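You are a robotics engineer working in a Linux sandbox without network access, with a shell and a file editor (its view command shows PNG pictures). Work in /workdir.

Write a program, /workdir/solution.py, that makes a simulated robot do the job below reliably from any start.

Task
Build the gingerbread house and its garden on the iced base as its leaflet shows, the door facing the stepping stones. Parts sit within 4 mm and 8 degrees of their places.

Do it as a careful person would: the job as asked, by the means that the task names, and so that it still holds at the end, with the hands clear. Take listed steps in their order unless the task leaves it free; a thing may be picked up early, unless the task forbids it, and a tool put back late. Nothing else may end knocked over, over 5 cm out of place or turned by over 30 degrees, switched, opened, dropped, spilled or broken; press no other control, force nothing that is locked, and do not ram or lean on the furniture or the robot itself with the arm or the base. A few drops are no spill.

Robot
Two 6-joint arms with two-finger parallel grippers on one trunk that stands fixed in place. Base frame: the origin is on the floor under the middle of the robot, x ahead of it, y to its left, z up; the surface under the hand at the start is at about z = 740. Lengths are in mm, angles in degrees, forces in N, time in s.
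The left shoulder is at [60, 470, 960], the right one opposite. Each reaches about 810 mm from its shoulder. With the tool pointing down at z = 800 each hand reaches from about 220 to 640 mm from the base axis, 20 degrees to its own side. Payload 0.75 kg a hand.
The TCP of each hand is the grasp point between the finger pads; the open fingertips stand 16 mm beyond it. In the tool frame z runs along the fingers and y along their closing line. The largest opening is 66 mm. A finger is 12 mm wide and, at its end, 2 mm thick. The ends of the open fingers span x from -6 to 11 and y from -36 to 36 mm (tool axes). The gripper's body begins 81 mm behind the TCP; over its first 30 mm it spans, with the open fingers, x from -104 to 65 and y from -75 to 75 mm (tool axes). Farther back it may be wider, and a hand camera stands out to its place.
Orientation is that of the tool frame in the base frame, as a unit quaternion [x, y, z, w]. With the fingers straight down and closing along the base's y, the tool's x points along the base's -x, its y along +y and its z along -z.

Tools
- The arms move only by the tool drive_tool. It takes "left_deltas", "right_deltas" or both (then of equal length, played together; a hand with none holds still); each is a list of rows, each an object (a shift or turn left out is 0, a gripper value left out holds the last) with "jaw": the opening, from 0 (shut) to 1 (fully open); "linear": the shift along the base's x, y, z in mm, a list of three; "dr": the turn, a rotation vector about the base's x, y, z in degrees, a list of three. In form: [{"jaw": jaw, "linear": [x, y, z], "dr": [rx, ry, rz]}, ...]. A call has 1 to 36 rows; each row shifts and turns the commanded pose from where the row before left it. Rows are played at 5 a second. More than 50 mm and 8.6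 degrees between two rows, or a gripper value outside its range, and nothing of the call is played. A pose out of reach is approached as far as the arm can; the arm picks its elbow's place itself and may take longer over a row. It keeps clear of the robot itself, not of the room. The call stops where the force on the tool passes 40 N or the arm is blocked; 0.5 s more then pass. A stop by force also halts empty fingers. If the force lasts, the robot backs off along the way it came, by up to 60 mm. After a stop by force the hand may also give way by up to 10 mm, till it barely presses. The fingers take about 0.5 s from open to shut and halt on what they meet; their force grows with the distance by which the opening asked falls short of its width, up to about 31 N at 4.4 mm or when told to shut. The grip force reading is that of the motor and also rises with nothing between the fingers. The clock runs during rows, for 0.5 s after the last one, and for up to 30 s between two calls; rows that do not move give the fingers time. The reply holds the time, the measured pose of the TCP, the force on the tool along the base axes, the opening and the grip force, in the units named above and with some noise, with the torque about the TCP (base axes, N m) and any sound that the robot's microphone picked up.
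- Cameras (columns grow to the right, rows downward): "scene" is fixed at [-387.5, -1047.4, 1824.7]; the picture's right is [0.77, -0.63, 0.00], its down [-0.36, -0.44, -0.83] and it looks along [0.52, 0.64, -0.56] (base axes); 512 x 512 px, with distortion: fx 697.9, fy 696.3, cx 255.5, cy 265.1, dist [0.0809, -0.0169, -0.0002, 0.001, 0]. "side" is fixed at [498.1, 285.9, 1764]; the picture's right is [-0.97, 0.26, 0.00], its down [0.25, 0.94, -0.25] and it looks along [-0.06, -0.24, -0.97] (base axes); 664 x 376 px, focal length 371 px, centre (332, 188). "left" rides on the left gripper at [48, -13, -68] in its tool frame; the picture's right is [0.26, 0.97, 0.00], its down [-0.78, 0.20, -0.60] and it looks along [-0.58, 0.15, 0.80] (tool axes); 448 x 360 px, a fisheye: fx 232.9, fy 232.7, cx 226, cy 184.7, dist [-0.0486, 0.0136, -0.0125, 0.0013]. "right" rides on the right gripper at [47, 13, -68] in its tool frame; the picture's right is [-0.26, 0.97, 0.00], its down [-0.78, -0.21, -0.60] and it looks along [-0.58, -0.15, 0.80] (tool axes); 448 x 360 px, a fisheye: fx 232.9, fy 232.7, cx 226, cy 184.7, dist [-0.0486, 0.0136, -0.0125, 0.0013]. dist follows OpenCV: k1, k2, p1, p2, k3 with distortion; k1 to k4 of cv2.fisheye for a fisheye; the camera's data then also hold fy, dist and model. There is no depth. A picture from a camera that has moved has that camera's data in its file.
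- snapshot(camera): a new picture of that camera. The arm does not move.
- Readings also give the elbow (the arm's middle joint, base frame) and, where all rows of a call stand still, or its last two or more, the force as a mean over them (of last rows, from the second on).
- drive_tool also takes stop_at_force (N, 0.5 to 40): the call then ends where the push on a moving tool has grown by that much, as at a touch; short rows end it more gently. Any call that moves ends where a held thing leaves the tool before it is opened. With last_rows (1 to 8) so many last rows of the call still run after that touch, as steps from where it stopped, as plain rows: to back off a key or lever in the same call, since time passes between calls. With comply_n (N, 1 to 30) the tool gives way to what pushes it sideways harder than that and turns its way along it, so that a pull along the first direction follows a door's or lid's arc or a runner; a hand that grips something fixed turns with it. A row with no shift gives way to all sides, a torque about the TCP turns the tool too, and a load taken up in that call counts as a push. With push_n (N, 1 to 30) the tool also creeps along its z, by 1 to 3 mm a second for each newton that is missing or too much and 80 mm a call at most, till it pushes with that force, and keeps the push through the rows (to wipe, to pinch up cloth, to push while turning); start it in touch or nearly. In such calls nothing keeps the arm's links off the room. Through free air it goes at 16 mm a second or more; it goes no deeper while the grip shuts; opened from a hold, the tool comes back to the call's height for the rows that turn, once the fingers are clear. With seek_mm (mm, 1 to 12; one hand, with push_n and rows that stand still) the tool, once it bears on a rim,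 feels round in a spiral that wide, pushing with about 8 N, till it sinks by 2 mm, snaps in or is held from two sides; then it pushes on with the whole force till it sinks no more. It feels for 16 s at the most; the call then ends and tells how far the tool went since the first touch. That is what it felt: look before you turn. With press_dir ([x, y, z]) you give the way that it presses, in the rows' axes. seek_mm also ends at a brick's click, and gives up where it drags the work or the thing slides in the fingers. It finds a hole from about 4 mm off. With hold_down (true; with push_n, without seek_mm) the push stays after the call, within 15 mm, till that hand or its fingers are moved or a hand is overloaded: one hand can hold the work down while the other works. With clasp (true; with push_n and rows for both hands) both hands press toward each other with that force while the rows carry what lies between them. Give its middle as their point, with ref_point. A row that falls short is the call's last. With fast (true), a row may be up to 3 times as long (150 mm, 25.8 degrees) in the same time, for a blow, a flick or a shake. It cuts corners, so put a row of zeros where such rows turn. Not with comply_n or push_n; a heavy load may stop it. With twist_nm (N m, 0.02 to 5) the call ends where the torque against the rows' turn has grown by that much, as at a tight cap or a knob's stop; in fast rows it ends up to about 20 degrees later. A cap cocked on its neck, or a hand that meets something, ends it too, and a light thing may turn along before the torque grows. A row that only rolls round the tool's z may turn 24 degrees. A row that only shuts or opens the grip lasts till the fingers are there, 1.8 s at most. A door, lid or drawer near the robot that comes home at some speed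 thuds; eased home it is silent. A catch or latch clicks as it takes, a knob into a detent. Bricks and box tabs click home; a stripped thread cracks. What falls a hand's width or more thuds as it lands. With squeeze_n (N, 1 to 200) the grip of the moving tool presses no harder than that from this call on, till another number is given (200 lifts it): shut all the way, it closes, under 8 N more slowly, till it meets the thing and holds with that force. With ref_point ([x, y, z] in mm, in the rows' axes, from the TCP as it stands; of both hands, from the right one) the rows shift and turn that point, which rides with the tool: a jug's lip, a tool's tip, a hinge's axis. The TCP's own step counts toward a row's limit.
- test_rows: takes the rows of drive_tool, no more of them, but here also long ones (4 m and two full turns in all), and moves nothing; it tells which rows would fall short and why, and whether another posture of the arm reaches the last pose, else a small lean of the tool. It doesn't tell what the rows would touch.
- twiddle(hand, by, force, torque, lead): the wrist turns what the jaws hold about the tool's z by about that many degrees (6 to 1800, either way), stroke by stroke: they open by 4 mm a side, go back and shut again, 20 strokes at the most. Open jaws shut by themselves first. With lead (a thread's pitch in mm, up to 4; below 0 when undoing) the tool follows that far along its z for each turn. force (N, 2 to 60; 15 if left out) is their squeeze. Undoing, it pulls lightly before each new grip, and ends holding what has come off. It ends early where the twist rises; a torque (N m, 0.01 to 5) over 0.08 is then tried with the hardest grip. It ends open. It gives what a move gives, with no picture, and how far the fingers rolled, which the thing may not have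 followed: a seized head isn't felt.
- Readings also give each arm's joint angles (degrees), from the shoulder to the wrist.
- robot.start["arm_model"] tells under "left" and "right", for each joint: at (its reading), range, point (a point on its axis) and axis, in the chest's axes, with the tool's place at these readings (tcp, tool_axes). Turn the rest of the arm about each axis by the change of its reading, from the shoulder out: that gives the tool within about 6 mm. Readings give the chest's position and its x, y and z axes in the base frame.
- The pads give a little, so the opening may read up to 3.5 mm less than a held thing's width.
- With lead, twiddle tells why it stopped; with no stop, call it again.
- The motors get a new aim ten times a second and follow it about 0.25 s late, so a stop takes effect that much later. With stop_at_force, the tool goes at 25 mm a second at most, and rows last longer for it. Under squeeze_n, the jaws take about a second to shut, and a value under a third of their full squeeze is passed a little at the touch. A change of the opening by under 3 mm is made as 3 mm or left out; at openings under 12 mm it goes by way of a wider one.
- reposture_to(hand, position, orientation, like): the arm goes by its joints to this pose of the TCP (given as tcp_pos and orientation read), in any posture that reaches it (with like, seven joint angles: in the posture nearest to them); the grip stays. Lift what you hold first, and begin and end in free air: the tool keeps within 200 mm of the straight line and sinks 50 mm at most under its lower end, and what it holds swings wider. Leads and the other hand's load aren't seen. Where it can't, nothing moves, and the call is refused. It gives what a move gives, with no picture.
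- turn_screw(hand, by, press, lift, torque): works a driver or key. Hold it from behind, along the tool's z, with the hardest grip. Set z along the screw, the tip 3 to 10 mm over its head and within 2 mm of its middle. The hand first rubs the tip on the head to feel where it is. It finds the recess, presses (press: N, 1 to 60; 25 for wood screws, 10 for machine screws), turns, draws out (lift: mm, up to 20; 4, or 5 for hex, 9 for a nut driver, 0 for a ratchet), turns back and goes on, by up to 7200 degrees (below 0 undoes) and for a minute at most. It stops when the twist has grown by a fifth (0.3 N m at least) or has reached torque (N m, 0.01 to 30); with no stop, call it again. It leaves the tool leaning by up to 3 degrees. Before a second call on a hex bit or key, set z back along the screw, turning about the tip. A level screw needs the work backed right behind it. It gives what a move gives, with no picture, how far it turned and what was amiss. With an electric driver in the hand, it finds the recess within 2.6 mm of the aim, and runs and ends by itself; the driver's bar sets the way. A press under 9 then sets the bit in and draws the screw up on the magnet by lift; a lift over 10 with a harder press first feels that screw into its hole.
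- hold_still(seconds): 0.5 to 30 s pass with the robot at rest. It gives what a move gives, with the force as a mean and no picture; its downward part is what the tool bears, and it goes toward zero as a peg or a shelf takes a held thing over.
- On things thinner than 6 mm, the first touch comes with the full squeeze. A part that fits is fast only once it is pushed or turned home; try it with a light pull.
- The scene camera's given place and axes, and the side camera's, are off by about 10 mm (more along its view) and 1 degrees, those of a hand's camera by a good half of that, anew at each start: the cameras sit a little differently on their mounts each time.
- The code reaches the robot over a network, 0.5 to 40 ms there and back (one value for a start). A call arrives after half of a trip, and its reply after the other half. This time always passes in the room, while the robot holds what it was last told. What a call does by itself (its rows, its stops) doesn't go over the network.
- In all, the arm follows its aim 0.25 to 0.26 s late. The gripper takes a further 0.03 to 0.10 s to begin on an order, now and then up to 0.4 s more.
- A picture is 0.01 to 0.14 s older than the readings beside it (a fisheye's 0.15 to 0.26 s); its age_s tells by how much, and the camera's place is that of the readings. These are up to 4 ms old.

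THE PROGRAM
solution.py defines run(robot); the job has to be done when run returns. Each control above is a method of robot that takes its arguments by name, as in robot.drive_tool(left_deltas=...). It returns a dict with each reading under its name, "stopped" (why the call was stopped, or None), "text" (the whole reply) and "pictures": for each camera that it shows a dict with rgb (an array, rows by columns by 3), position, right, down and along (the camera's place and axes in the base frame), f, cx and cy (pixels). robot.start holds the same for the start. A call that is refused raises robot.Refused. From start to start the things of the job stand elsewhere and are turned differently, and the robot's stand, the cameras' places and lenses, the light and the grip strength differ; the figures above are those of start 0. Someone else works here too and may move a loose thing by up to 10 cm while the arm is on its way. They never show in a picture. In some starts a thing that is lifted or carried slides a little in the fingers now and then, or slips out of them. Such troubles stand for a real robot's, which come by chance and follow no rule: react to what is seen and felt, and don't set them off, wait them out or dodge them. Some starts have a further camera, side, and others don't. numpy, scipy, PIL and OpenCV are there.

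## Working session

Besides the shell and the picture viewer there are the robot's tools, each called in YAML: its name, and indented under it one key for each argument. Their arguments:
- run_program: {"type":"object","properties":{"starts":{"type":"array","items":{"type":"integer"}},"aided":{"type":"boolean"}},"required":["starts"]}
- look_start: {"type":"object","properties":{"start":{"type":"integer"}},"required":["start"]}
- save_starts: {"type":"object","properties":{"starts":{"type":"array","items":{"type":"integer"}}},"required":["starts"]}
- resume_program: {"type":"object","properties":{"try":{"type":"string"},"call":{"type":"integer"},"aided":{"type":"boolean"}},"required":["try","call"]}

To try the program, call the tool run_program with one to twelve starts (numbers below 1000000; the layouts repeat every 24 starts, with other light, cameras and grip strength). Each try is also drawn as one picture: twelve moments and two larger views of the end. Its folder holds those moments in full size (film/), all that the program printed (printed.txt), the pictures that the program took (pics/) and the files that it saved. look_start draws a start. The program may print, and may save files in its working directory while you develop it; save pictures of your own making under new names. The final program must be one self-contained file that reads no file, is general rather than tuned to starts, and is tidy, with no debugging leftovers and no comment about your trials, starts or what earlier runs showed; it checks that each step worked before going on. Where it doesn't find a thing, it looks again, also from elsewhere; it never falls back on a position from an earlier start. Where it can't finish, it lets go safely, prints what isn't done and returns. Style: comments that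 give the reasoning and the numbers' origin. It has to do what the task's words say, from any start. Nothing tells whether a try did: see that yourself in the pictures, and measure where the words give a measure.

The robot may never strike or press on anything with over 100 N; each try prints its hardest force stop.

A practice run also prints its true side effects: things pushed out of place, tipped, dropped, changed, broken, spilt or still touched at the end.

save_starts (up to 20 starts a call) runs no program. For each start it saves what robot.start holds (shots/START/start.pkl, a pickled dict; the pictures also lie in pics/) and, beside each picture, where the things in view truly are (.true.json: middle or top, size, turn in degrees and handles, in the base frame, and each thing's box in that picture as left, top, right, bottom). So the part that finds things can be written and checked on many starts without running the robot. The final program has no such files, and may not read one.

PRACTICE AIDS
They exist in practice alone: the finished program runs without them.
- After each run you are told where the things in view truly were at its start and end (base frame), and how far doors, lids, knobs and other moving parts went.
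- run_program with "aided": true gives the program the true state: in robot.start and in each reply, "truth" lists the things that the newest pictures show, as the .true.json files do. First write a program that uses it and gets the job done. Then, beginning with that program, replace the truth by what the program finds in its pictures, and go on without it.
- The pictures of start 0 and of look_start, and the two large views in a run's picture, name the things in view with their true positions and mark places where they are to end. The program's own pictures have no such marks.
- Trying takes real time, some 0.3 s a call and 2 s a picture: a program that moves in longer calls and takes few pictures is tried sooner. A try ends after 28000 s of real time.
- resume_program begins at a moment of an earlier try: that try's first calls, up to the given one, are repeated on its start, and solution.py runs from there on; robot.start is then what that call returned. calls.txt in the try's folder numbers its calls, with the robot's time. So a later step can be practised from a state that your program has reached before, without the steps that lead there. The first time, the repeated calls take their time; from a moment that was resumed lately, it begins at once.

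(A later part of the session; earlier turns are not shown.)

```bash
cd /workdir; cat src/e_vision.py
```

```text
# ---------------------------------------------------------------------------------------------
# Pictures
# ---------------------------------------------------------------------------------------------

# A colour is a list of limits (a, b, l, c): each asks that a ln(R/G) + b ln(G/B) + l ln(G/level)
# + c be positive, and is met in full at 0.5. `level` is the green of the table in that picture.
COLOURS = {
    'white': [(0, -1.3, 1.3, 0.2)],
    'sugar': [(-3, -3, 1, 1.0)],
    'wood': [(-3, -3, 0.6, 1.7), (0, 6, 0, -0.6), (5, 0, 0, 0.3), (0, 0, 1.5, 1.5)],
    'ginger': [(9, -5, 0, -1.1), (7, 0, 0, -1.8), (-2, 2, 0, 1.0)],
    'green': [(-4, 1, 0, -0.7)],
    'cocoa': [(7, -4.5, -1, -0.75), (0, 0, -2, -0.3), (6, 0, 0, -0.5)],
    'orange': [(4, 2.5, 1.2, -2.9), (-2, 3, 0, 0.3)],
    'red': [(3, -3, 0, -0.75)],
    'cream': [(-5, -2, 0.3, 1.25), (0, 10, 0, -0.35), (8, 0, 0, 0.8), (0, 0, 2, 1.6)],
}
COLOURS.update(paper=COLOURS['sugar'], glaze=COLOURS['orange'])
# Small pale or glossy things take on the tint of what is near: grey by the fingers, tan by the
# table. Any change of colour counts as their edge.
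FICKLE = ('cream', 'paper', 'glaze')


class View:
    """One picture of a hand camera, with the camera's pose (x right, y down, z along)."""
    FIELD = 57.0   # degrees off the axis at which the fisheye's round picture ends

    def __init__(self, picture, pose, hands):
        self.rgb, self.pose, self.hands = np.float32(picture['rgb']), pose, hands
        self.focal = np.array([picture['f'], picture['fy']])
        self.middle = np.array([picture['cx'], picture['cy']])
        self.lens = [*picture['dist'][3::-1], 1.0]
        self.balance = np.ones(3, np.float32)
        self.maps = {}

    @property
    def eye(self):
        return self.pose[:3, 3]

    def project(self, points):
        local = (points - self.eye) @ self.pose[:3, :3]
        sideways = norm(local[..., :2]) + 1e-9
        angle = np.minimum(np.arctan2(sideways, local[..., 2]), 1.3)
        scale = angle * np.polyval(self.lens, angle ** 2) / sideways
        return local[..., :2] * scale[..., None] * self.focal + self.middle

    def frames(self, points):
        """Which points fall within the picture, a few pixels from its border."""
        pixels = self.project(points)
        return ((angle_between(points - self.eye, self.pose[:3, 2]) < self.FIELD)
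                & (pixels > 4).all(-1) & (pixels < np.array(self.rgb.shape[1::-1]) - 5).all(-1))

    def shows(self, points, things=()):
        return self.frames(points) & in_sight(self.eye, points, self.hands, things)

    def tints(self):
        """ln(R/G), ln(G/B) and ln(G/level) for each pixel; the 6 keeps dark grain quiet."""
        logs = np.log(cv2.GaussianBlur(self.rgb, (0, 0), 0.6) * self.balance + 6)
        red, green, blue = np.moveaxis(logs, -1, 0)
        wooden = (green - blue > 0.25) & (red - green > 0.15) & (red - green < 0.5)
        level = np.percentile(green[wooden], 60) if wooden.mean() > 0.01 else np.log(110)
        return np.dstack([red - green, green - blue, green - level])

    def likeness(self, colour):
        """How much each pixel looks like that colour, from 0 to 1."""
        if 'tints' not in self.maps:
            self.maps['tints'] = self.tints()
        if colour not in self.maps:
            limits = np.float32(COLOURS[colour])
            worst = (self.maps['tints'] @ limits[:, :3].T + limits[:, 3]).min(-1)
            self.maps[colour] = np.clip(worst + 0.5, 0, 1)
        return self.maps[colour]

    def slope(self, colour, blur):
        """The gradient of the blurred likeness, scaled to 1 across a clean edge.

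        For a FICKLE colour any change counts: this gives its gradient's xx, 2 xy and yy.
        """
        image = np.log(self.rgb + 20) if colour in FICKLE else self.likeness(colour)
        smooth = cv2.GaussianBlur(image, (0, 0), blur)
        x, y = (cv2.Sobel(smooth, -1, k, 1 - k, ksize=1, scale=1.25 * np.hypot(blur, 1))
                for k in (1, 0))
        if colour not in FICKLE:
            return cv2.merge([x, y])
        products = cv2.merge([(x * x).sum(-1), 2 * (x * y).sum(-1), (y * y).sum(-1)])
        size = np.sqrt(products[..., :1] + products[..., 2:]) + 1e-6
        return products / size / (size + 0.4)


def in_sight(eye, points, balls, things):
    """Which points the eye sees past the balls (the arms) and the things."""
    reach = norm(eye - points)
    way = (eye - points) / reach[:, None]
    centres = balls[:, :3] - eye
    depth = np.clip(-way @ centres.T, 0, reach[:, None])
    miss = (centres ** 2).sum(1) + depth * (depth + 2 * way @ centres.T)
    free = (miss > (balls[:, 3] + 1) ** 2).all(1)
    steps = np.r_[span(1.5, 30, 1.5), span(34, 150, 4)]   # finer than the thinnest plate
    for thing in things:
        nearest, size = np.clip(((thing.centre - points) * way).sum(1), 0, reach), norm(thing.size)
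        rays = np.flatnonzero(free & (norm(points + nearest[:, None] * way - thing.centre) < size))
        if len(rays):
            gone = np.minimum(np.maximum(nearest[rays, None] - size, 0) + steps, reach[rays, None])
            marched = points[rays, None] + way[rays, None] * gone[..., None]
            free[rays] = (thing.distance(marched, 0.5) > -0.3).all(1)
    return free


def sample(image, pixels):
    pixels = np.float32(pixels)
    return cv2.remap(image, pixels[..., 0], pixels[..., 1], cv2.INTER_LINEAR,
                     borderMode=cv2.BORDER_REPLICATE)


def showing(edges, eye):
    """The edge samples that face an eye: their points, the ways out across them, their courses."""
    points, first, second, bevel = np.split(edges, (3, 6, 9), axis=1)
    sight = unit(eye - points)
    a, b = (first * sight).sum(1, keepdims=True), (second * sight).sum(1, keepdims=True)
    out = unit(np.sign(a) * (a * second - b * first))
    keep = np.where(bevel == PAINTED, a > 0.3, a * b < 0)[:, 0]
    cut = np.minimum(*((normal * out).sum(1, keepdims=True) for normal in (first, second)))
    points = points - np.maximum(bevel, 0) * cut * out
    return points[keep], out[keep], unit(np.cross(out, sight))[keep]


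class Trace:
    """Where one colour's edges of a thing should lie in one view, and how they move with it."""

    def __init__(self, view, colour, edges, thing, pivot, others):
        self.view, self.colour = view, colour
        points, out, course = showing(edges, apply(inverse(thing.pose), view.eye))
        points = apply(thing.pose, points)
        out, course = out @ thing.pose[:3, :3].T, course @ thing.pose[:3, :3].T
        seen = view.shows(points + 0.8 * out, [thing, *others])
        points, out, course = points[seen], out[seen], course[seen]
        self.points, self.pixels = points, view.project(points)
        self.course = unit(view.project(points + 0.1 * course) - self.pixels)
        self.out = self.course[:, ::-1] * [1, -1]
        self.out *= np.sign(((view.project(points + 0.1 * out) - self.pixels) * self.out).sum(1)
                            )[:, None]
        axes = pivot[:3, :3].T[:, None]
        levers = np.radians(np.cross(axes, points - pivot[:3, 3]))
        moves = np.concatenate([axes + 0 * points, levers])
        self.motion = (view.project(points + 0.1 * moves) - self.pixels) / 0.1   # (6, n, 2)

    def agreement(self, steps, slope):
        """For each small step of the thing, the colour's summed fall across the edges."""
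        pixels = self.pixels + np.tensordot(steps, self.motion, 1)
        x, y = np.float32(self.out.T)
        weights = np.c_[x * x, x * y, y * y] if self.colour in FICKLE else -np.c_[x, y]
        return (sample(slope, pixels) * weights).sum((1, 2))

    def offsets(self, reach):
        """Pixels outward to the likeliest edge on each sample's normal, and how sure each is."""
        ticks = span(-reach - 2, reach + 2, 0.5)
        line = self.pixels[:, None] + ticks[:, None] * self.out[:, None]
        rgb = sum(sample(self.view.rgb, line + k * self.course[:, None]) for k in (-1, 0, 1)) / 3
        like = sample(self.view.likeness(self.colour), line)
        contrast = norm(rgb[:, 3:] - rgb[:, :-3])   # over 1.5 px, about the lens's blur
        contrast = (contrast[:, 1:] + contrast[:, :-1])[:, 2:-2] / 2
        inner, outer = like[:, :-8] / 2 + like[:, 1:-7] / 2, like[:, 8:] / 2 + like[:, 7:-1] / 2
        # The colour should end here; a mere change of shade within it counts for less.
        fitting = np.clip(0.25 * inner + 1.5 * (inner - outer), 0.6 * (self.colour in FICKLE), 1)
        best = np.clip((np.sqrt(contrast) * fitting).argmax(1), 1, contrast.shape[1] - 2)
        rows = np.arange(len(best))
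        for _ in range(2):   # the colours choose the edge, the contrast's peak places it
            best = np.clip(best - 1 + np.argmax([contrast[rows, best + k] for k in (-1, 0, 1)], 0),
                           1, contrast.shape[1] - 2)
        before, peak, after = (contrast[rows, best + k] for k in (-1, 0, 1))
        fraction = 0.5 * (before - after) / np.minimum(before - 2 * peak + after, -1e-6)
        sure = fitting[rows, best] * np.clip(peak / 20 - 0.25, 0, 1) * (np.abs(fraction) <= 0.5)
        return ticks[4:-4][best] + 0.5 * np.clip(fraction, -0.5, 0.5), sure


class Fit:
    """A thing's pose, fitted to pictures from a guess.

    `spread` tells how far off the guess may be, as six deviations along and about the axes of
    `pivot`. The result has `pose`, `count` (edge samples in sight), `share` (of them that lie
    on a fitting edge), `match` (how well that bears the pose out) and `information` (what the
    pictures tell of the six values).
    """

    def __init__(self, kind, guess, views, spread, others=(), pivot=None, edges=None):
        self.thing, self.guess, self.views, self.others = Thing(kind, guess), guess, views, others
        self.pivot, self.edges = guess if pivot is None else pivot, edges or EDGES[kind]
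        self.spread, self.step = np.array(spread, float), np.zeros(6)
        self.information = np.zeros((6, 6))
        self.search()
        for reach in (3.0, 2.0, 1.5):
            self.refine(reach)
        self.thing.pose = self.pose

    @property
    def pose(self):
        return self.pivot @ nudge(self.step) @ inverse(self.pivot) @ self.guess

    @property
    def evidence(self):
        """A third of the samples find some edge by chance; what counts is how many more do."""
        return (self.match - 0.35) * self.count

    def traces(self):
        self.thing.pose = self.pose
        pivot = self.pivot @ shift(*self.step[:3])
        traces = [Trace(view, colour, edges, self.thing, pivot, self.others)
                  for view in self.views for colour, edges in self.edges.items()]
        return [trace for trace in traces if len(trace.pixels)]

    def search(self):
        """Try many steps, then ever closer ones around the best, on ever sharper pictures."""
        random = np.random.default_rng(0)
        for blur, shares in ((3.0, (1.0, 0.45, 0.25)), (1.2, (0.2, 0.1, 0.05))):
            traces, best = self.traces(), np.zeros((1, 6))
            count = sum(len(trace.pixels) for trace in traces)
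            if not count:
                return
            slopes = [trace.view.slope(trace.colour, blur) for trace in traces]
            for share in shares:
                size = 1200 if share == 1 else 300
                steps = np.vstack([best, best[random.integers(len(best), size=size)]
                                   + random.normal(size=(size, 6)) * self.spread * share])
                score = sum(t.agreement(steps, slope) for t, slope in zip(traces, slopes)) / count
                score -= 0.003 * (((self.step + steps) / self.spread) ** 2).sum(1)
                best = steps[np.argsort(-score)[:12]]
            self.step = self.step + best[0]

    def refine(self, reach):
        traces = self.traces()
        colours = np.array([trace.colour for trace in traces for _ in trace.pixels])
        self.count, self.share, self.match = len(colours), 0.0, 0.0
        if self.count < 8:
            return
        offsets, sure = np.hstack([trace.offsets(reach) for trace in traces])
        rates = np.hstack([(trace.motion * trace.out).sum(-1) for trace in traces]).T
        prior, change = np.diag(self.spread ** -2), np.zeros(6)
        for _ in range(6):
            # Errors of neighbouring samples go together, so each counts as if good to 0.6 px.
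            weights = sure / (1 + ((offsets - rates @ change) / (0.35 * reach)) ** 2) / 0.6 ** 2
            self.information = rates.T @ (rates * weights[:, None])
            change = np.linalg.solve(self.information + prior,
                                     rates.T @ (weights * offsets) - prior @ self.step)
        self.step = self.step + change
        hits = np.minimum(2 * sure, 1) * (np.abs(offsets - rates @ change) < 1.0)
        self.match = self.share = hits.mean()
        if self.thing.kind == 'lollipop':   # its ball fits any pose: the stick has to show as well
            self.match = min(hits[colours == colour].sum() / max((colours == colour).sum(), 20)
                             for colour in self.edges)


def stick_scores(view, balls, ways):
    """How well a view shows a stick that runs from each ball that way: a pale band with an edge on
    either side, which stops at the stick's end or where it enters the icing.
    """
    length = np.minimum((balls[:, 2:] - TABLE - BASE_TOP) / np.maximum(-ways[:, 2:], 0.01), BALL)
    ticks = np.hstack([14 + (length - 16) * np.linspace(0, 1, 19), length + span(3, 9, 2)])
    points = balls[:, None] + ticks[..., None] * ways[:, None]
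    middle = view.project(points)
    out = view.project(points + STICK_RADIUS * unit(np.cross(ways[:, None], points - view.eye))) - middle
    logs, product = np.log(cv2.GaussianBlur(view.rgb, (0, 0), 0.6) + 20), 1.0
    for side in (out, -out):
        contrast = norm(sample(logs, middle + side + unit(side)) - sample(logs, middle + side - unit(side)))
        product = product * contrast / (contrast + C0)
    band = np.sqrt(product) * np.minimum(2 * sample(view.likeness('paper'), middle), 1) - CH
    return (band * view.frames(points)) @ np.r_[np.ones(19), np.full(4, -1.5)] / 19


C0, CH = 0.12, 0.2


def find_stick(views, pose):
    """A lollipop's pose from a guess that is good for its ball, and how well each view shows it."""
    random, first = np.random.default_rng(0), -pose[:3, 2]
    ways = unit(first + random.normal(size=(3000, 3)) * random.uniform(0.05, 0.45, (3000, 1)))
    shifts = np.zeros_like(ways)
    for spread in (0.05, 0.025, 0.012, 0.006, 0):
        scores = np.array([stick_scores(view, pose[:3, 3] + shifts, ways) for view in views])
        best = np.argsort(0.01 * norm(shifts) ** 2 + 0.003 * angle_between(ways, first)
                          - scores.sum(0))[:16]
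        # The best stay, and others are drawn near them: turned about the ball or about the end.
        picks, changes = np.r_[best, random.choice(best, 500)], random.normal(size=(2, 516, 3))
        about_ball, about_end = changes * spread * (np.arange(516) >= 16)[:, None]
        shifts, ways = shifts[picks] + 15 * about_end, unit(ways[picks] + about_ball - 0.37 * about_end)
    swing = unit(np.cross(first, ways[0])) * angle_between(first, ways[0])
    return moved(pose, np.r_[shifts[0], swing]), scores[:, best[0]]


def mosaic(views, colours, ground, others=()):
    """The likeness to each colour at a level grid of points, from the views that show it best."""
    coarse = ground[::4, ::4]
    total, maps = 1e-12, np.zeros((len(colours), *ground.shape[:2]), np.float32)
    for view in views:
        # Near and steep views show the most, and smear upright things the least.
        weight = ((view.eye[2] - coarse[..., 2]) * 250 / norm(coarse - view.eye) ** 2) ** 8
        weight *= view.shows(coarse.reshape(-1, 3), others).reshape(weight.shape)
        weight, pixels = (cv2.warpAffine(np.float32(a), np.eye(2, 3) * 4, ground.shape[1::-1],
                                         borderMode=cv2.BORDER_REPLICATE)
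                          for a in (weight, view.project(coarse)))
        total = total + weight
        maps += weight * [sample(view.likeness(colour), pixels) for colour in colours]
    return maps / total


def sweep(kind, rest, views, others=(), count=3, allowed=None):
    """Likely poses, best first, for a thing that lies as in pose `rest`, anywhere on the table.

    The views are laid onto the level of its edges and matched with those edges at every yaw.
    `allowed` tells for a grid of points where the thing's middle may be.
    """
    thing = Thing(kind, rest)
    size, rest = norm(thing.size), moved(rest, thing.centre * [-1, -1, 0])
    cell = 3.0 if size > 90 else 2.0 if size > 60 else 1.6
    marks, is_round = {}, SOLIDS[kind][0].thick is None and abs(rest[2, 2]) > 0.99
    for colour, edges in EDGES[kind].items():
        if is_round:   # of its rims only the widest stands out from above
            edges = edges[norm(edges[:, :2]) > 0.8 * thing.size[0]]
        points, out, _ = showing(edges, apply(inverse(rest), rest[:3, 3] + [30, 20, 3000]))
        if len(points):
            marks[colour] = apply(rest, points), out @ rest[:3, :3].T
    level = np.median(np.vstack([points for points, _ in marks.values()])[:, 2])
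    ground = np.stack(np.broadcast_arrays(span(150, 850, cell), span(-560, 540, cell)[:, None],
                                          level), -1)
    maps = [cv2.GaussianBlur(image, (0, 0), 0.8) for image in mosaic(views, marks, ground, others)]
    half = int(size / cell) + 6
    best, best_yaw = np.zeros(ground.shape[:2], np.float32), np.zeros(ground.shape[:2])
    for yaw in [0] if is_round else np.linspace(0, 360, int(2.6 * size / cell), endpoint=False):
        score = 0.0
        for image, (points, out) in zip(maps, marks.values()):
            stencil = np.zeros((2 * half + 1,) * 2, np.float32)
            for cells, weight in ((-1, 1.0), (1, -0.5), (3, -0.5)):
                spots = np.int32(np.round(apply(turn(2, yaw), points / cell + cells * out))) + half
                np.add.at(stencil, (spots[:, 1], spots[:, 0]), weight / len(spots) / len(marks))
            score = score + cv2.filter2D(image, -1, stencil)
        best_yaw[score > best], best = yaw, np.maximum(best, score)
    if allowed:
        best *= allowed(ground)
    poses = []
    while len(poses) < count and best.max() > 0.04:
        row, column = np.unravel_index(best.argmax(), best.shape)
        poses.append(flat(*ground[row, column, :2], best_yaw[row, column], 0) @ rest)
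        cv2.circle(best, (int(column), int(row)), int(min(size / 2, 30) / cell) + 2, 0, -1)
    return poses


def agreements(kind, poses, views, blur):
    """For poses that are turned much alike: how many edge samples the views bear out."""
    scores, middle = np.zeros(len(poses)), poses[len(poses) // 2]
    for view in views:
        for colour in set(EDGES[kind]) - set(FICKLE):
            points, out, _ = showing(EDGES[kind][colour], apply(inverse(middle), view.eye))
            spots = apply(poses, points)
            seen = view.frames(spots)
            if seen.any():
                pixels = view.project(spots)
                out = unit(view.project(apply(poses, points + 0.1 * out)) - pixels)
                scores -= (seen * (sample(view.slope(colour, blur), pixels) * out).sum(-1)).sum(1)
    return scores
```

```bash
cd /workdir; cat src/l_handle.py
```

```text
# ---------------------------------------------------------------------------------------------
# Handling
# ---------------------------------------------------------------------------------------------

class Handler(Planner):
    """Single actions. Each checks its outcome and raises Trouble if that is not as meant."""

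    def opening(self, tool, width, things):
        """The widest handy opening that keeps the fingers off the neighbours."""
        gaps = np.minimum(width + np.array([26, 20, 15, 11, 7]), OPEN)
        room = self.clearance(carried(tool, hand_balls(gaps)), things)
        return gaps[np.argmax(room >= min(room[-1] - 0.5, 5))]

    def close_on(self, arm, thing, grasp, width):
        """Go in along the fingers, in steps too short to harm what they may land on, and shut them."""
        tool, gap, shared = thing.pose @ grasp, arm.gap, self.other(arm).load is thing
        for back, pace, within in ((BACK - 6, 10, 2.5), (25, 8, 4), (14, 8, 1.8), (0, 5, 1.4)):
            goal = tool @ shift(z=-back)
            arm.glide(goal, pace)
            arm.settle(goal, within)
            blocked = (inverse(goal) @ arm.pose)[2, 3] < -4.5
            if blocked:
                break
        if blocked or not arm.shut_on(thing.kind, width, shared):
            arm.grip(gap)
            arm.glide(tool @ shift(z=-BACK))
            thing.lost = not shared
            raise Trouble(f'the {thing.kind} was missed')
        arm.load, arm.hold, arm.grasp, arm.width = thing, inverse(grasp), grasp, width
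        thing.seat, arm.faults = None, 0

    def let_go(self, arm, gap=None):
        """Take the tension out of the arm, open, and back off along the fingers."""
        gap, other = gap or self.opening(arm.pose, arm.width, self.standing()), self.other(arm)
        arm.follow(arm.q[None], free=False)
        thing, arm.load = arm.load, None
        arm.grip(gap)
        if other.load is thing and thing.kind in PLATES:
            other.grip(0, 200)
        arm.glide(arm.pose @ shift(z=-BACK - 8), 7)

    def lift(self, arm):
        """Raise a load by 24 mm: straight up, or if it lay, on a slant that shuns what is built."""
        ways = 24 * np.vstack([Z, Z + 0.6 * turn(2, span(0, 330, 30))[:, :3, 0]])
        steps = np.multiply.outer([0.4, 1], np.c_[ways, np.zeros(len(ways))])
        balls = arm.balls()[:-len(FOREARM_BALLS)] + steps[:, :, None]
        room = np.minimum(gap_to(balls, self.built()).min(0), 10)
        best = 0 if arm.load.pose[2, 2] > 0.7 else np.argmax(room > room.max() - 1.5)
        arm.glide(moved(arm.pose, ways[best]), 6)

    def pick(self, thing, arm, grasp, width, trust):
        """Take a part up, unless a last look speaks against its pose and that is not trusted."""
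        tool = thing.pose @ grasp
        self.travel(arm, tool @ shift(z=-BACK), self.opening(tool, width, self.standing(thing)))
        leaning = upright(thing.kind, thing.pose)
        fit = self.refit(thing.kind, thing.pose, [self.snap(arm)], [thing], [1 if leaning else 0.5])
        if fit.share > 0.4 and misfit(thing, fit.pose)[0] < (14 if leaning else 5):
            thing.pose = fit.pose
        elif fit.count > 15 and not trust:
            return False
        self.close_on(arm, thing, grasp, width)
        self.lift(arm)
        self.gauge(arm, [self.snap(arm)])
        return True

    def gauge(self, arm, views):
        """Measure how the load sits in the hand; returns whether it was made out."""
        if arm.load.kind == 'lollipop':
            fit = self.fit_held_lollipop(arm, views[0])
        else:
            fit = self.fit_held(arm, views)
        if fit.match > 0.4:
            arm.hold, arm.load.pose = inverse(arm.pose) @ fit.pose, fit.pose
        return fit.match > 0.4

    def fit_held(self, arm, views):
        """A load can slide and turn between the pads."""
        kind, pads, fits = arm.load.kind, shift(TIP_X, 0, 8), []
        slip = difference(pads, arm.hold @ arm.grasp @ pads)
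        spread = np.array([2, 1, 2, 3, 4, 3])
        if kind in ('candy stick', 'stem') or kind in PLATES and arm.width < 8:
            # Its faces lie flush with the pads, whatever earlier pictures have made of it.
            slip, spread = slip * [1, 0, 1, 0, 1, 0], np.array([2, 0.8, 2, 0.9, 3, 0.9])
        guess = arm.pose @ pads @ nudge(slip) @ inverse(arm.grasp @ pads)
        for loose in (1, 2, 4, 8):
            fits.append(Fit(kind, guess, views, spread * [loose, 1, loose, 1, loose, 1],
                            self.standing(), arm.pose @ pads))
            if fits[-1].match > (0.65 if loose < 4 else 0.4):
                break
        return max(fits, key=lambda fit: fit.match - 0.04 * fits.index(fit))

    def fit_held_lollipop(self, arm, view):
        """Its ball rolls any way between the pads. It takes the hand's own camera: from farther
        off, the stick's end is not told from the hole under it.
        """
        def fit(pose, swing):
            return Fit('lollipop', pose, [view], [1.5, 1, 1.5, swing, swing, swing], self.standing(),
                       moved(arm.pose, (pose - arm.pose)[:3, 3]), HELD_LOLLIPOP)

        pose = arm.load.pose
        best, tries = fit(pose, 3), [(pose, 8, 0.05), (pose, 18, 0.1)]
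        score = best.match
        if score < 0.4 and not unseen('lollipop', arm.hold):   # its stick is not where it should be
            bearing, tilt = grid(span(-120, 120, 30), span(20, 110, 30))
            ways = arm.pose @ shift(*arm.hold[:3, 3]) @ turn(2, bearing) @ turn(1, tilt - 180)
            tries += [(way, 12, 0.2) for way in ways]
        for guess, swing, handicap in tries:   # the looser a fit, the better it has to match
            if score + handicap < 0.7:
                other = fit(fit(guess, swing).pose, 3)
                if other.match - handicap > score:
                    best, score = other, other.match - handicap
        return best

    def hand_over(self, giver, seat_costs):
        taker, thing = self.other(giver), giver.load
        grasp, width = self.plan_pass(giver, seat_costs)
        self.travel(giver, self.plan_meeting(giver, grasp, width))
        views, bound = [self.snap(giver)], taker.solve(thing.pose @ grasp)

        def wish(ways, q):
            return across(giver.pose, 0)(ways, q) + np.abs(q - bound).max(1) / 45

        with contextlib.suppress(Trouble):
            views.append(self.look(thing.centre, [taker], (170, 220, 280, 350), wish, [thing], False))
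        self.gauge(giver, views)
        grasp, width = self.plan_pass(giver, seat_costs, taker_only=True)
        self.travel(taker, thing.pose @ grasp @ shift(z=-BACK - 15), width + 16, shoo=False)
        self.close_on(taker, thing, grasp, width)
        self.let_go(giver, giver.width + 16)
        taker.check_load()

    def put_down(self, arm, pose):
        """Set the load down on the table or in the rack. If the fingers get there first, it falls
        the last bit.
        """
        def tool(height):
            tool = pose @ inverse(arm.hold)
            lowest = np.min(carried(tool, hand_balls(arm.gap)) @ [0, 0, 1, -1])
            return raised(tool, height + max(TABLE - lowest, 0))

        thing = arm.load
        self.travel(arm, tool(25))
        views = [self.snap(arm)]
        self.gauge(arm, views)
        if upright(thing.kind, pose):   # feel for the slot, farther to its sides each time
            rack = self.fit('rack', self.rack.pose, views, [self.rack], 0.5).pose
            for pose in rack @ inverse(self.rack.pose) @ pose @ shift(y=[0, 1, -1, 2, -2, 3, -3]):
                arm.glide(tool(15), 4)
                arm.settle(tool(15), 1.2)
                arm.glide(tool(6), 3, free=False)
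                if (arm.pose - tool(6))[2, 3] < 2.6:
                    break
            else:
                raise Trouble(f'the {thing.kind} does not go into the rack')
        arm.glide(tool(5), 6)
        arm.glide(tool(-1.5), 3, free=False)
        self.let_go(arm)
        thing.pose = pose

    def put_away(self, arm):
        """A step toward a free hand. A plate held by its faces cannot be laid flat: it is racked."""
        kind = arm.load.kind
        if kind not in PLATES or arm.width > 8:
            return self.put_down(arm, self.plan_put_down(arm))
        places = self.rack_places(kind)
        cost, pose = min((self.plan_seating(arm, place) for place in places),
                         key=lambda offer: offer[0] + self.whim())
        if np.isfinite(cost):
            return self.put_down(arm, pose)
        return self.hand_over(arm, {each: np.min([self.offers(each, kind, place).min(1)
                                                  for place in places], axis=0) for each in self.arms})

    def sight_base(self, views):
        """Follow the base if it has moved; then take each view's own error out by it."""
        loads = [arm.load for arm in self.arms if arm.load]
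        fit = self.fit('base', self.base.pose, views, [self.base])
        if fit.match < 0.4 and fit.count > 30 + 40 * self.setbacks:   # a glimpse may mislead
            raise Trouble('the base is no longer where it was')
        if fit.match > 0.4 and fit.count > 30:
            self.place_base(flat(*fit.pose[:2, 3], yaw_of(fit.pose), self.base.pose[2, 3]))
        for view in views:
            fit = Fit('base', self.base.pose, [view], [0.7, 0.7, 0.7, 0.15, 0.15, 0.15],
                      self.standing(self.base) + loads)
            view.pose = self.base.pose @ inverse(fit.pose) @ view.pose

    def watch(self, arm, watchers, seat=None):
        """Bring the base's pose and the load's up to date; returns whether the load was made out.

        After a catch at a seat, also see that what the load is to rest on still stands.
        """
        views = [self.snap(each) for each in watchers]
        self.sight_base(views)
        for thing in self.bearers(arm.load.kind, seat) if seat is not None else ():
            fit = self.refit(thing.kind, thing.pose, views, [thing], [1])
            if fit.count > 25 and (fit.match < 0.3 or misfit(thing, fit.pose)[1] > 9):
                raise Trouble(f'the {thing.kind} has been knocked')
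        return self.gauge(arm, views)

    def lower(self, arm, seat, watchers, catches):
        """One try at bringing the load down into its seat. Where it catches, it bears only with
        what 4 mm of the soft arm give, some 3 N, and the pictures show that it has stayed behind.
        """
        # The pictures may mislead by some tenths of a millimetre: the aim spirals outward.
        load, stray = arm.load, 0.35 * np.sqrt(catches) * turn(2, 137.5 * catches)[:3, 0]
        stages = [inverse(self.base.pose) @ np.array(poses)
                  for poses in self.plan_entry(arm, moved(self.base.pose @ seat, stray))]
        feet = load.middle + np.outer([1, -1], FOOT.get(load.kind, 0) * X)
        feet -= load.size[2] * Z * bool(GATES[load.kind])

        def tool(place, height=0):
            return raised(self.base.pose @ place, height) @ inverse(arm.hold)

        # A move down through free air tells the friction for the last bit, which goes the same way.
        arm.glide(tool(stages[0][0], 16), 5)
        arm.glide(tool(stages[0][0], 7), 4)
        arm.settle(tool(stages[0][0], 7), 1.3)
        for places in stages:
            for place in places:
                arm.glide(tool(place), 5 if ENTRY[load.kind] > 20 else 3, free=False)
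            vital = load.kind in PLATES or load.kind == 'lollipop' and places is stages[0]
            if not self.watch(arm, watchers) and vital:
                return False
            heights, aims = (apply(each, feet)[:, 2] for each in (load.pose, self.base.pose @ place))
            behind = (heights - aims)[aims < aims.min() + 1].max()
            if behind > (4.5 if places is stages[-1] else 2.4):
                return False
        aside = norm((load.centre - apply(self.base.pose @ seat, load.middle))[:2])
        return (aside < (min(1.6 + 0.4 * catches, 3) if load.kind == 'roof' else 3)   # it has no guide
                and misfit(load, self.base.pose @ seat)[1] < (10 if load.kind in ('cap', 'lollipop') else 6))

    def seat(self, arm, seat):
        """Build the load in at its seat on the base, and return pictures of it.

        If the load turns out to sit wrong in the hand for that, it is kept and there are none.
        """
        thing, helper, entry = arm.load, self.other(arm), ENTRY[arm.load.kind]
        hover = entry + (26 if thing.kind == 'lollipop' else 13)   # its end shows apart from the hole
        arm.faults += 1

        def suits(most=180.0):
            nonlocal seat
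            cost, pose = self.plan_seating(arm, self.base.pose @ seat)
            seat = inverse(self.base.pose) @ pose
            return (np.isfinite(cost + unseen(thing.kind, arm.hold))
                    and norm(difference(thing.pose, pose)[3:]) <= most)

        def tool(height):
            return raised(self.base.pose @ seat @ inverse(arm.hold), height)

        # First from above all that is built, in case the base was moved meanwhile.
        suits()
        top = max(each.centre[2] + 50 for each in [self.base, *self.riders(self.base)])
        self.travel(arm, arm.lifted(tool(0), max(top - (self.base.pose @ seat)[2, 3], entry + 25)))
        seen = self.watch(arm, [arm])
        if not suits() or thing.kind == 'lollipop' and not seen:
            return []
        self.travel(arm, tool(hover))
        tilted = self.base.pose @ seat @ turn(1, entry_tilt(thing.kind) * np.array([-1, 0, 1]))
        arm.claim = arm.solve(np.array([*tilted @ inverse(arm.hold), tool(0) @ shift(z=-BACK)]))
        target = apply(self.base.pose @ seat, PART_BALLS[thing.kind][:, :3]) + entry * Z
        wish = from_side(tool(0)[:3] @ arm.hold[:, 2], 0.1) if thing.kind == 'roof' else across(tool(0))
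        watchers = [arm]
        try:
            with contextlib.suppress(Trouble):
                watchers.append(self.post(target, [helper], wish=wish, but=[thing], shoo=False))
            for catches in range(12):
                seen = self.watch(arm, watchers, seat if catches else None)
                if not suits(25) or thing.kind == 'lollipop' and not seen:
                    return []
                if self.lower(arm, seat, watchers, catches):
                    self.let_go(arm)
                    thing.seat, thing.pose = seat, self.base.pose @ seat
                    return [self.snap(each) for each in watchers]
                arm.glide(raised(arm.pose, hover - (arm.pose - tool(0))[2, 3]), 5, free=False)
                arm.anchor()
            arm.faults += 1
            raise Trouble(f'the {thing.kind} does not go in')
        finally:
            arm.claim = None

    def bearers(self, kind, seat):
        """The built-in parts on which a part at this seat rests."""
        return [thing for thing in self.built()
                if kind in BEARS.get(thing.kind, ()) and norm((thing.seat - seat)[:2, 3]) < 62]

    def drag(self, holder, step):
        """Wedge the shut fingertips into a free slot and draw the holder along with them."""
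        arm, tool = self.plan_drag(holder, step)
        self.travel(arm, tool @ shift(z=-BACK), 0)
        fit = self.fit(holder.kind, holder.pose, [self.snap(arm)], [holder], 0.5)
        if fit.match < 0.3:
            raise Trouble(f'the {holder.kind} is no longer where it was')
        tool = fit.pose @ inverse(holder.pose) @ tool
        arm.glide(raised(tool, 9))
        arm.settle(raised(tool, 9), 1.2)
        arm.glide(raised(tool, -9), 4, free=False)   # the tips wedge some 5 mm deep, under about 5 N
        start, lead = arm.pose, np.zeros(3)
        shares = [*np.linspace(0, 1, int(norm(step) / 20) + 2)[1:], 1, 1]
        try:
            for share in shares if start[2, 3] < tool[2, 3] - 1 else ():
                goal = moved(tool, share * step)
                arm.play([arm.order_for(arm.solve(raised(moved(goal, lead), -12)))], lag=90)
                # The soft arm trails by some 25 mm; the order leads it by as much.
                lead = np.clip(lead + 0.5 * (goal - arm.pose)[:3, 3] * [1, 1, 0], -40, 40)
        except Trouble:   # it has jammed; the rest of the way is planned anew
            self.idle += 3
        self.shift_holder(holder, moved(holder.pose, (arm.pose - start)[:3, 3] * [1, 1, 0]))
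        arm.anchor()
        arm.glide(raised(arm.pose, 30), 6)

    def shift_holder(self, holder, pose):
        for thing in self.riders(holder):
            thing.pose = pose @ inverse(holder.pose) @ thing.pose
        holder.pose = pose
```

```bash
cd /workdir; cat src/m_build.py; cat tmp/e16.py tmp/dbg.py tmp/s1.py tmp/s2.py
```

```text
# ---------------------------------------------------------------------------------------------
# The job
# ---------------------------------------------------------------------------------------------

def at_rest(kind, seat):
    return raised(seat, -FALL.get(kind, 0))


def sits(thing, seat, within=3.2):
    """Whether a part is as near its place as the task asks, 4 mm and 8 degrees.

    What is to take another part must stand more upright than that. A lollipop leans as far as its
    hole lets it, so it is its height that tells.
    """
    pose = at_rest(thing.kind, seat)
    off = (thing.centre - apply(pose, thing.middle)) * ([0.5, 0.5, 1] if thing.kind == 'lollipop' else 1)
    return norm(off) < within and misfit(thing, pose)[1] < (4 if thing.kind in ('wall', 'footed tree') else 8)


class Builder(Handler):
    def __init__(self, robot):
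        super().__init__(robot)
        self.rack_place = None   # where the rack stood at first
        self.arranged = False    # base and rack stand within reach
        self.doubtful = False    # something may have moved unseen
        # Odd pictures can also leave a fit or a plan with nothing to work on.
        self.mishaps = (Trouble, robot.Refused, ValueError, LookupError, cv2.error)

    def go_home(self):
        for arm in sorted(self.arms, key=lambda arm: -abs(arm.pose[1, 3])):
            with contextlib.suppress(Trouble):
                self.send_home(arm)

    def prepare(self):
        self.go_home()
        self.calibrate(4)
        self.survey()
        self.rack_place, self.doubtful = Thing('rack', self.rack.pose), bool(self.missing)

    def write_off(self):
        self.missing += [thing.kind for thing in self.things if thing.lost]
        self.things = [thing for thing in self.things if not thing.lost]

    def take_stock(self):
        """After a mishap: look the table over, follow the holders, and find what is lost."""
        self.write_off()
        self.go_home()
        self.floor = TABLE + 125
        try:
            views = self.overview()
            for holder in [thing for thing in self.things if thing.kind in HOLDERS]:
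                self.follow(holder, views)
        finally:
            self.floor = TABLE
        self.review()
        self.write_off()
        self.find_missing(views)
        for kind, seat in self.todo():   # a part may have slipped right into its place
            if not any(kind in BEARS.get(other, ()) for other, _ in self.todo()):
                for thing, like in itertools.product(self.loose(kind), seat @ SYMMETRY[kind]):
                    if sits(thing, self.base.pose @ like):
                        thing.seat = like
        self.doubtful = False

    def follow(self, holder, views):
        """If a holder has been moved, find it; what it carries has gone along."""
        fit, group = self.fit(holder.kind, holder.pose, views, [holder]), [holder, *self.riders(holder)]

        def backing(fit):
            carry = fit.pose[None] @ inverse(holder.pose)
            return sum(agreements(thing.kind, carry @ thing.pose, views, 2)[0] for thing in group)

        if fit.match < 0.5:
            guesses = sweep(holder.kind, flat(0, 0, 0), views,
                            [thing for thing in self.things if thing not in group],
                            allowed=lambda ground: norm(ground - holder.centre) < 130)
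            guesses = [guess @ turn(2, 180 * (guess[:3, 0] @ holder.pose[:3, 0] < 0)) @ shift(x)
                       for guess in guesses for x in ((-41, 0, 41) if holder is self.rack else (0,))]
            fits = [self.fit(holder.kind, guess, views, group) for guess in guesses]
            fit = max([fit] + [each for each in fits if each.match > 0.5], key=backing)
        if norm(fit.thing.centre - holder.centre) > 4 and fit.match > 0.3:
            self.shift_holder(holder, flat(*fit.pose[:2, 3], yaw_of(fit.pose), holder.pose[2, 3]))
            self.arranged = False

    def inspect(self, thing):
        """A close look at a part, to bring its pose up to date."""
        fit = self.examine(thing, 0.55)
        if fit.match < (0.4 if upright(thing.kind, thing.pose) else 0.47):
            thing.lost = True
            raise Trouble(f'the {thing.kind} is no longer where it was')
        thing.pose = fit.pose

    def take(self, things, seat_costs=None):
        """Pick up the handiest of these parts; returns the arm that holds it."""
        seat_costs = seat_costs or dict.fromkeys(self.arms, LAYING[things[0].kind])
        plan, doubted = self.plan_pick(things, seat_costs), None
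        for _ in range(3):
            if plan:
                self.inspect(plan[0])
                plan = self.plan_pick(plan[:1], seat_costs)
            if not plan:
                break
            if self.pick(*plan, trust=doubted is not None and misfit(plan[0], doubted)[0] < 3):
                return plan[1]
            doubted = plan[0].pose
        self.arranged = False
        raise Trouble(f'no {things[0].kind} can be reached')

    def arrange(self):
        """The arms are too short for the kit as it is laid out: draw rack and base nearer."""
        self.arranged = self.setbacks > 2   # if this keeps failing, make do as things stand
        for holder, costs in ((self.rack, self.rack_costs), (self.base, self.base_costs)):
            for _ in range(8):
                step = self.plan_site(holder, costs(), [self.rack_place] * (holder is self.base))
                if not norm(step):
                    break
                self.haul(holder, step)
        self.arranged = True

    def haul(self, holder, step):
        """Shift a holder by a step; but if a loose part lies in its way, only move that aside."""
        others = [thing for thing in self.standing(*self.riders(holder)) if thing.kind in RESTS]
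        hits = self.in_the_way(holder, step, [thing for thing in others if thing.seat is None])
        if hits:
            lane = [Thing(holder.kind, moved(holder.pose, share * step)) for share in (0.5, 1, 1.15)]
            arm = self.take(hits[:1])
            self.put_down(arm, self.plan_put_down(arm, None, lane))
        else:
            self.drag(holder, step)
            self.find_holder(holder)

    def find_holder(self, holder):
        if holder is self.base:
            self.calibration.base_moved()
            self.calibrate(3)
        else:
            views = [self.look(apply(holder.pose, [x, 0, 30]), distances=(220, 260, 300))
                     for x in (-60, 60)]
            self.shift_holder(holder, self.fit(holder.kind, holder.pose, views, [holder], 2).pose)

    def verify(self, thing, views):
        """See that a built-in part is at its seat, or else count it as loose again."""
        pose = self.base.pose @ thing.seat
        spots, fits = apply(pose, PART_BALLS[thing.kind][:, :3]), []
        borne = [other for other in self.built() if thing in self.bearers(other.kind, other.seat)]
        # Some room is left for the pictures' error, as long as the part is easily taken out again.
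        within = 4.2 if borne or thing.kind in FALL else 3.2
        for side in (None, pose[:3, 1], -pose[:3, 1], pose[:3, 0]):
            if side is not None:
                with contextlib.suppress(Trouble):
                    views = views[-1:] + [self.look(spots, wish=from_side(side + Z), but=[thing])]
                    self.sight_base(views[-1:])
            pose = self.base.pose @ thing.seat
            for loose in (0.7, 2.5):
                fits.append(self.fit(thing.kind, at_rest(thing.kind, pose), views, [thing], loose))
                if fits[-1].match > 0.45 and sits(fits[-1].thing, pose, within):
                    return
        fits.append(self.refit(thing.kind, at_rest(thing.kind, pose), views, [thing]))
        fit = max(fits, key=lambda fit: fit.match)
        # But for a roof, what bears another part is held in place by it, and mostly hidden.
        if fit.count > 25 and (thing.kind == 'roof' or not borne):
            thing.pose, thing.lost = fit.pose, fit.match < 0.45
            for each in [thing, *borne]:
                each.seat = None
            print(f'The {thing.kind} is not at its place.')
            self.doubtful = True

    def review(self):
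        """Verify all that is built, the latest first, in pictures from all round."""
        views = []
        for bearing in (45, 135, 225, 315) if self.built() else ():
            with contextlib.suppress(Trouble):
                way = self.base.pose[:3, :3] @ turn(2, bearing)[:3, 0]
                views.append(self.look(self.base.centre + 45 * way + 35 * Z,
                                       distances=(220, 260, 320), wish=from_side(way + Z)))
        self.sight_base(views)
        for thing in self.built()[::-1]:
            if thing.seat is not None:
                self.verify(thing, views)

    def build_in(self, kind, seat):
        """One step toward getting a part to this seat."""
        arm = next((arm for arm in self.arms if arm.load), None)
        strays = sorted((thing for thing in self.riders(self.base) if thing.seat is None),
                        key=lambda thing: -thing.centre[2])
        if arm and arm.load.kind != kind:
            self.put_away(arm)
            return
        seat_costs = self.seat_costs(kind, seat)
        if arm and arm.faults < 2 and np.isfinite(self.plan_seating(arm, self.base.pose @ seat)[0]
                                                  + unseen(kind, arm.hold)):
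            thing, views = arm.load, self.seat(arm, seat)
            if views:
                self.sight_base(views)
                self.verify(thing, views)
        elif arm and (kind in PLATES or kind == 'cap' and arm.hold[2, 2] > 0):   # upside down
            self.hand_over(arm, seat_costs)
        elif arm:
            self.put_down(arm, self.plan_put_down(arm, seat_costs))
        elif strays and strays[0].kind != kind:
            self.take(strays[:1])
        elif self.loose(kind):
            self.take(strays[:1] or self.loose(kind), seat_costs)
        else:
            raise Trouble(f'no {kind} can be found')

    def put_rack_back(self):
        for _ in range(3):
            step = (self.rack_place.centre - self.rack.centre) * [1, 1, 0]
            if norm(step) > 20:
                self.haul(self.rack, step)

    def step(self):
        """Do the next thing that needs doing; returns whether all is done."""
        if not self.rack_place:
            self.prepare()
        elif self.doubtful:
            self.take_stock()
        elif not self.todo():
            if self.setbacks < 4:
                self.put_rack_back()
            self.review()
            return not self.todo()
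        elif not self.arranged and not any(arm.load for arm in self.arms):
            self.arrange()
        else:
            self.build_in(*self.todo()[0])
        return False

    def work(self):
        """Go on till all is done, or till many steps in a row have built nothing in."""
        least = len(PARTS)
        while self.idle < 40:
            try:
                if self.step():
                    return
            except self.mishaps as trouble:
                print(f'Looking again: {trouble}.')
                self.doubtful, self.setbacks = True, self.setbacks + 1
            self.idle += 1
            if len(self.todo()) < least:
                least, self.idle, self.setbacks = len(self.todo()), 0, 0

    def wind_up(self):
        """Lay down what is still held, take the hands away, and say what is not done."""
        self.idle = self.setbacks = 0
        for _, arm in itertools.product(range(4), self.arms):
            with contextlib.suppress(*self.mishaps):
                if arm.load:
                    self.setbacks += 1
                    self.put_away(arm)
        with contextlib.suppress(*self.mishaps):
            if self.rack_place:
                self.put_rack_back()
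        with contextlib.suppress(*self.mishaps):
            self.go_home()
        if self.todo():
            print('Not built in: ' + ', '.join(kind for kind, _ in self.todo()) + '.')
        else:
            print('The house and its garden are built.')
        if self.rack_place and norm(self.rack_place.centre - self.rack.centre) > 50:
            print('The rack is not back at its place.')


def run(robot):
    builder = Builder(robot)
    builder.work()
    builder.wind_up()
def trace(cls,name,show=lambda s,a,r:''):
    @wrap_method(cls,name)
    def _(f,s,*a,**k):
        try: r=f(s,*a,**k)
        except Trouble as e:
            if not hasattr(e,'told'): e.told=1; say(name,'TROUBLE',e,[(x.name,x.lineno) for x in traceback.extract_tb(e.__traceback__) if x.name not in('_','<lambda>')])
            raise
        t=show(s,a,r)
        if t is not None: say(name,t)
        return r
def tinfo(t): return '%s %s'%(t.kind,t.centre.round())
trace(Handler,'pick',lambda s,a,r:'%s %s %s tilt %.0f gap %.1f slack %.0f'%(r,tinfo(a[0]),a[1].name,angle_between(a[1].pose[:3,2],-Z),a[1].gap,a[1].slack(a[1].pose)))
trace(Handler,'hand_over',lambda s,a,r:'%s'%s.other(a[0]).pose[:3,3].round()); trace(Handler,'put_down',lambda s,a,r:a[1][:3,3].round()); trace(Handler,'drag',lambda s,a,r:'%s %s'%(tinfo(a[0]),a[1]))
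trace(Builder,'find_holder',lambda s,a,r:'%s %.0f'%(tinfo(a[0]),yaw_of(a[0].pose)))
LASTFIT=[]
@wrap_method(Fit,'__init__')
def _(f,s,*a,**k): f(s,*a,**k); LASTFIT.append(s); del LASTFIT[:-12]
def finfo(f): return 'm%.2f n%d %s'%(f.match,f.count,f.step.round(1))
@wrap_method(Handler,'gauge')
def _(f,s,arm,views):
    LASTFIT.clear(); r=f(s,arm,views); b=max(LASTFIT,key=lambda x:x.match-.03*LASTFIT.index(x))
    say('  gauge v%d'%len(views),'try%d'%LASTFIT.index(b),finfo(b),('AT %s'%difference(np.eye(4),inverse(s.base.pose@LOW[0])@arm.load.pose).round(1)) if LOW else ''); return r
trace(Handler,'sight_base',lambda s,a,r:None if min(f.match for f in LASTFIT[-1-len(a[0]):])>.7 and max(norm(f.step[:3]) for f in LASTFIT[-1-len(a[0]):])<2 else ' | '.join('m%.2f n%d %s'%(f.match,f.count,f.step[:3].round(1)) for f in LASTFIT[-1-len(a[0]):]))
trace(Builder,'inspect',lambda s,a,r:tinfo(a[0])+finfo(LASTFIT[-1]))
trace(Builder,'verify',lambda s,a,r:('SEATED ' if a[0].seat is not None else 'UNSEATED ')+tinfo(a[0])+finfo(LASTFIT[-1]))
trace(Builder,'review',lambda s,a,r:'done')
def after(b): pass
trace(Builder,'follow',lambda s,a,r:tinfo(a[0])+finfo(LASTFIT[-1]))
trace(Builder,'take_stock',lambda s,a,r:'missing %s'%s.missing)
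trace(Builder,'prepare',lambda s,a,r:'missing %s %s'%(s.missing,[tinfo(t) for t in s.things if t.kind not in PLATES]))
trace(Builder,'step',lambda s,a,r:None)
@wrap_method(Handler,'close_on')
def _(f,s,arm,thing,grasp,width):
    say('  pregrasp',finfo(LASTFIT[-1]))
    try: f(s,arm,thing,grasp,width)
    finally: say('  closed %.1f/%.0f force %.1f'%(arm.gap,width,NOW['last'][arm.name+'_grip_force']),difference(np.eye(4),inverse(thing.pose@grasp)@arm.pose).round(1))
LOW=[]
@wrap_method(Handler,'lower')
def _(f,s,arm,seat,*a):
    LOW.append(seat); say('lower',arm.load.kind,arm.name,'tilt %.0f slack %.0f'%(angle_between(arm.pose[:3,2],-Z),arm.slack(arm.pose))); B[:]=[s]
    try: return f(s,arm,seat,*a)
    finally: LOW.clear()
B=[]
@wrap_method(Arm,'glide')
def _(f,s,goal,*a,**k):
    f(s,goal,*a,**k)
    if LOW:
        P=inverse(B[0].base.pose@LOW[0]); say('    aim',(P@goal@s.hold)[:3,3].round(1),'err',difference(P@goal@s.hold,P@s.load.pose).round(1))
@wrap_method(Surveyor,'confirm')
def _(f,s,fit):
    r=f(s,fit); say('confirm',fit.thing.kind,fit.thing.centre.round(),round(fit.match,2),bool(r),finfo(LASTFIT[-1]),len(LASTFIT[-1].views)); return r
SKIP=[]; LIMIT=[1e9]; MAXSET=[99]
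@wrap_method(Planner,'todo')
def _(f,s): return [p for p in f(s) if p[0] not in SKIP]
@wrap_method(Builder,'step')
def _(f,s):
    if NOW['t']>LIMIT[0] or s.setbacks>MAXSET[0]: raise TimeoutError('time')
    pickle.dump(dict(views=VIEWS,moves=MOVES),open('log.pkl','wb'))
    try: return f(s)
    except Trouble: raise
    except Exception: say(traceback.format_exc()); raise
def layout(robot):
    b=[t for t in robot.start['truth'] if 'base' in t['name']][0]['centre']
    return min(BASES,key=lambda k:norm(np.array(BASES[k])-b[:2]))
HOUSE=['wall','window gable','door gable','roof','candy stick']; GARDEN=[k for k in RESTS if k not in HOUSE]
def run(robot):
    setup(robot); b=Builder(Spy(robot))
    try: b.work(); b.wind_up(); after(b); say('TODO',[k for k,_ in b.todo()])
    except Exception: say(traceback.format_exc()); b.snap(b.arms[0])
    finish()
BASES={0: (505, 56), 1: (556, 67), 2: (472, 41), 3: (449, 77), 4: (506, 42), 5: (544, 73), 6: (509, 30), 7: (552, -20), 8: (552, -70), 9: (447, -7), 10: (509, -70), 11: (556, -12), 12: (566, 28), 13: (527, -49), 14: (538, 37), 15: (531, -86), 16: (632, -109), 17: (537, 42), 18: (535, -165), 19: (536, -48), 20: (538, -41), 21: (538, 41), 22: (539, 89), 23: (563, -21)}


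# ---- development only ----
import pickle, time, traceback, os
np.set_printoptions(precision=2,suppress=True,linewidth=170)
NOTE=open('note.txt','w'); T0=time.time(); VIEWS=[]; MOVES=[]; NOW={'t':0,'calls':0,'wait':0}
def say(*a): print('[%4.0f %4.0f %3d]'%(time.time()-T0,NOW['t'],len(VIEWS)),*a,file=NOTE,flush=True)
class Spy:
    def __init__(s,r): s.r=r; s.start=r.start; s.Refused=r.Refused
    def __getattr__(s,n):
        def f(**kw):
            t=time.time()
            try: r=getattr(s.r,n)(**kw)
            except s.Refused as e: say('REFUSED',n,str(e)[:110]); raise
            NOW['wait']+=time.time()-t; NOW['calls']+=1; NOW['t']=r.get('t',NOW['t']); NOW['last']=r
            if r.get('stopped'): say('STOP',r['stopped'])
            return r
        return f
def wrap_method(cls,name):
    def deco(g):
        f=getattr(cls,name); setattr(cls,name,lambda s,*a,**k:g(f,s,*a,**k))
    return deco
@wrap_method(Bench,'snap')
def _(f,s,arm):
    v=f(s,arm); v.index=len(VIEWS); r=NOW['last']; p=r['pictures'][arm.name]
    VIEWS.append(dict(pic={**p,'rgb':cv2.imencode('.png',p['rgb'])[1]},pose=v.pose,hands=v.hands,balance=v.balance,arm=arm.name,reading=arm.reading,zero=arm.zero,mount=arm.mount,truth=r.get('truth'),
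        things=[(t.kind,t.pose.copy(),t.seat is not None,any(a.load is t for a in s.arms)) for t in s.things],call=NOW['calls'],t=NOW['t']))
    return v
@wrap_method(Arm,'follow')
def _(f,s,path,*a,**k):
    q0=s.q; f(s,path,*a,**k); MOVES.append((s.name,q0,path[-1],s.q,s.trim.copy(),np.diff(np.vstack([q0,path]),axis=0)[-1],len(path)))
def finish():
    pickle.dump(dict(views=VIEWS,moves=MOVES),open('log.pkl','wb')); say('end; waited %.0f cpu %.0f calls %d'%(NOW['wait'],time.process_time(),NOW['calls']))
def setup(robot):
    LIMIT[0]=3200; MAXSET[0]=2
def setup(robot):
    LIMIT[0]=1300; MAXSET[0]=3; SKIP[:]=HOUSE+['footed tree','pointed tree','fence']
```

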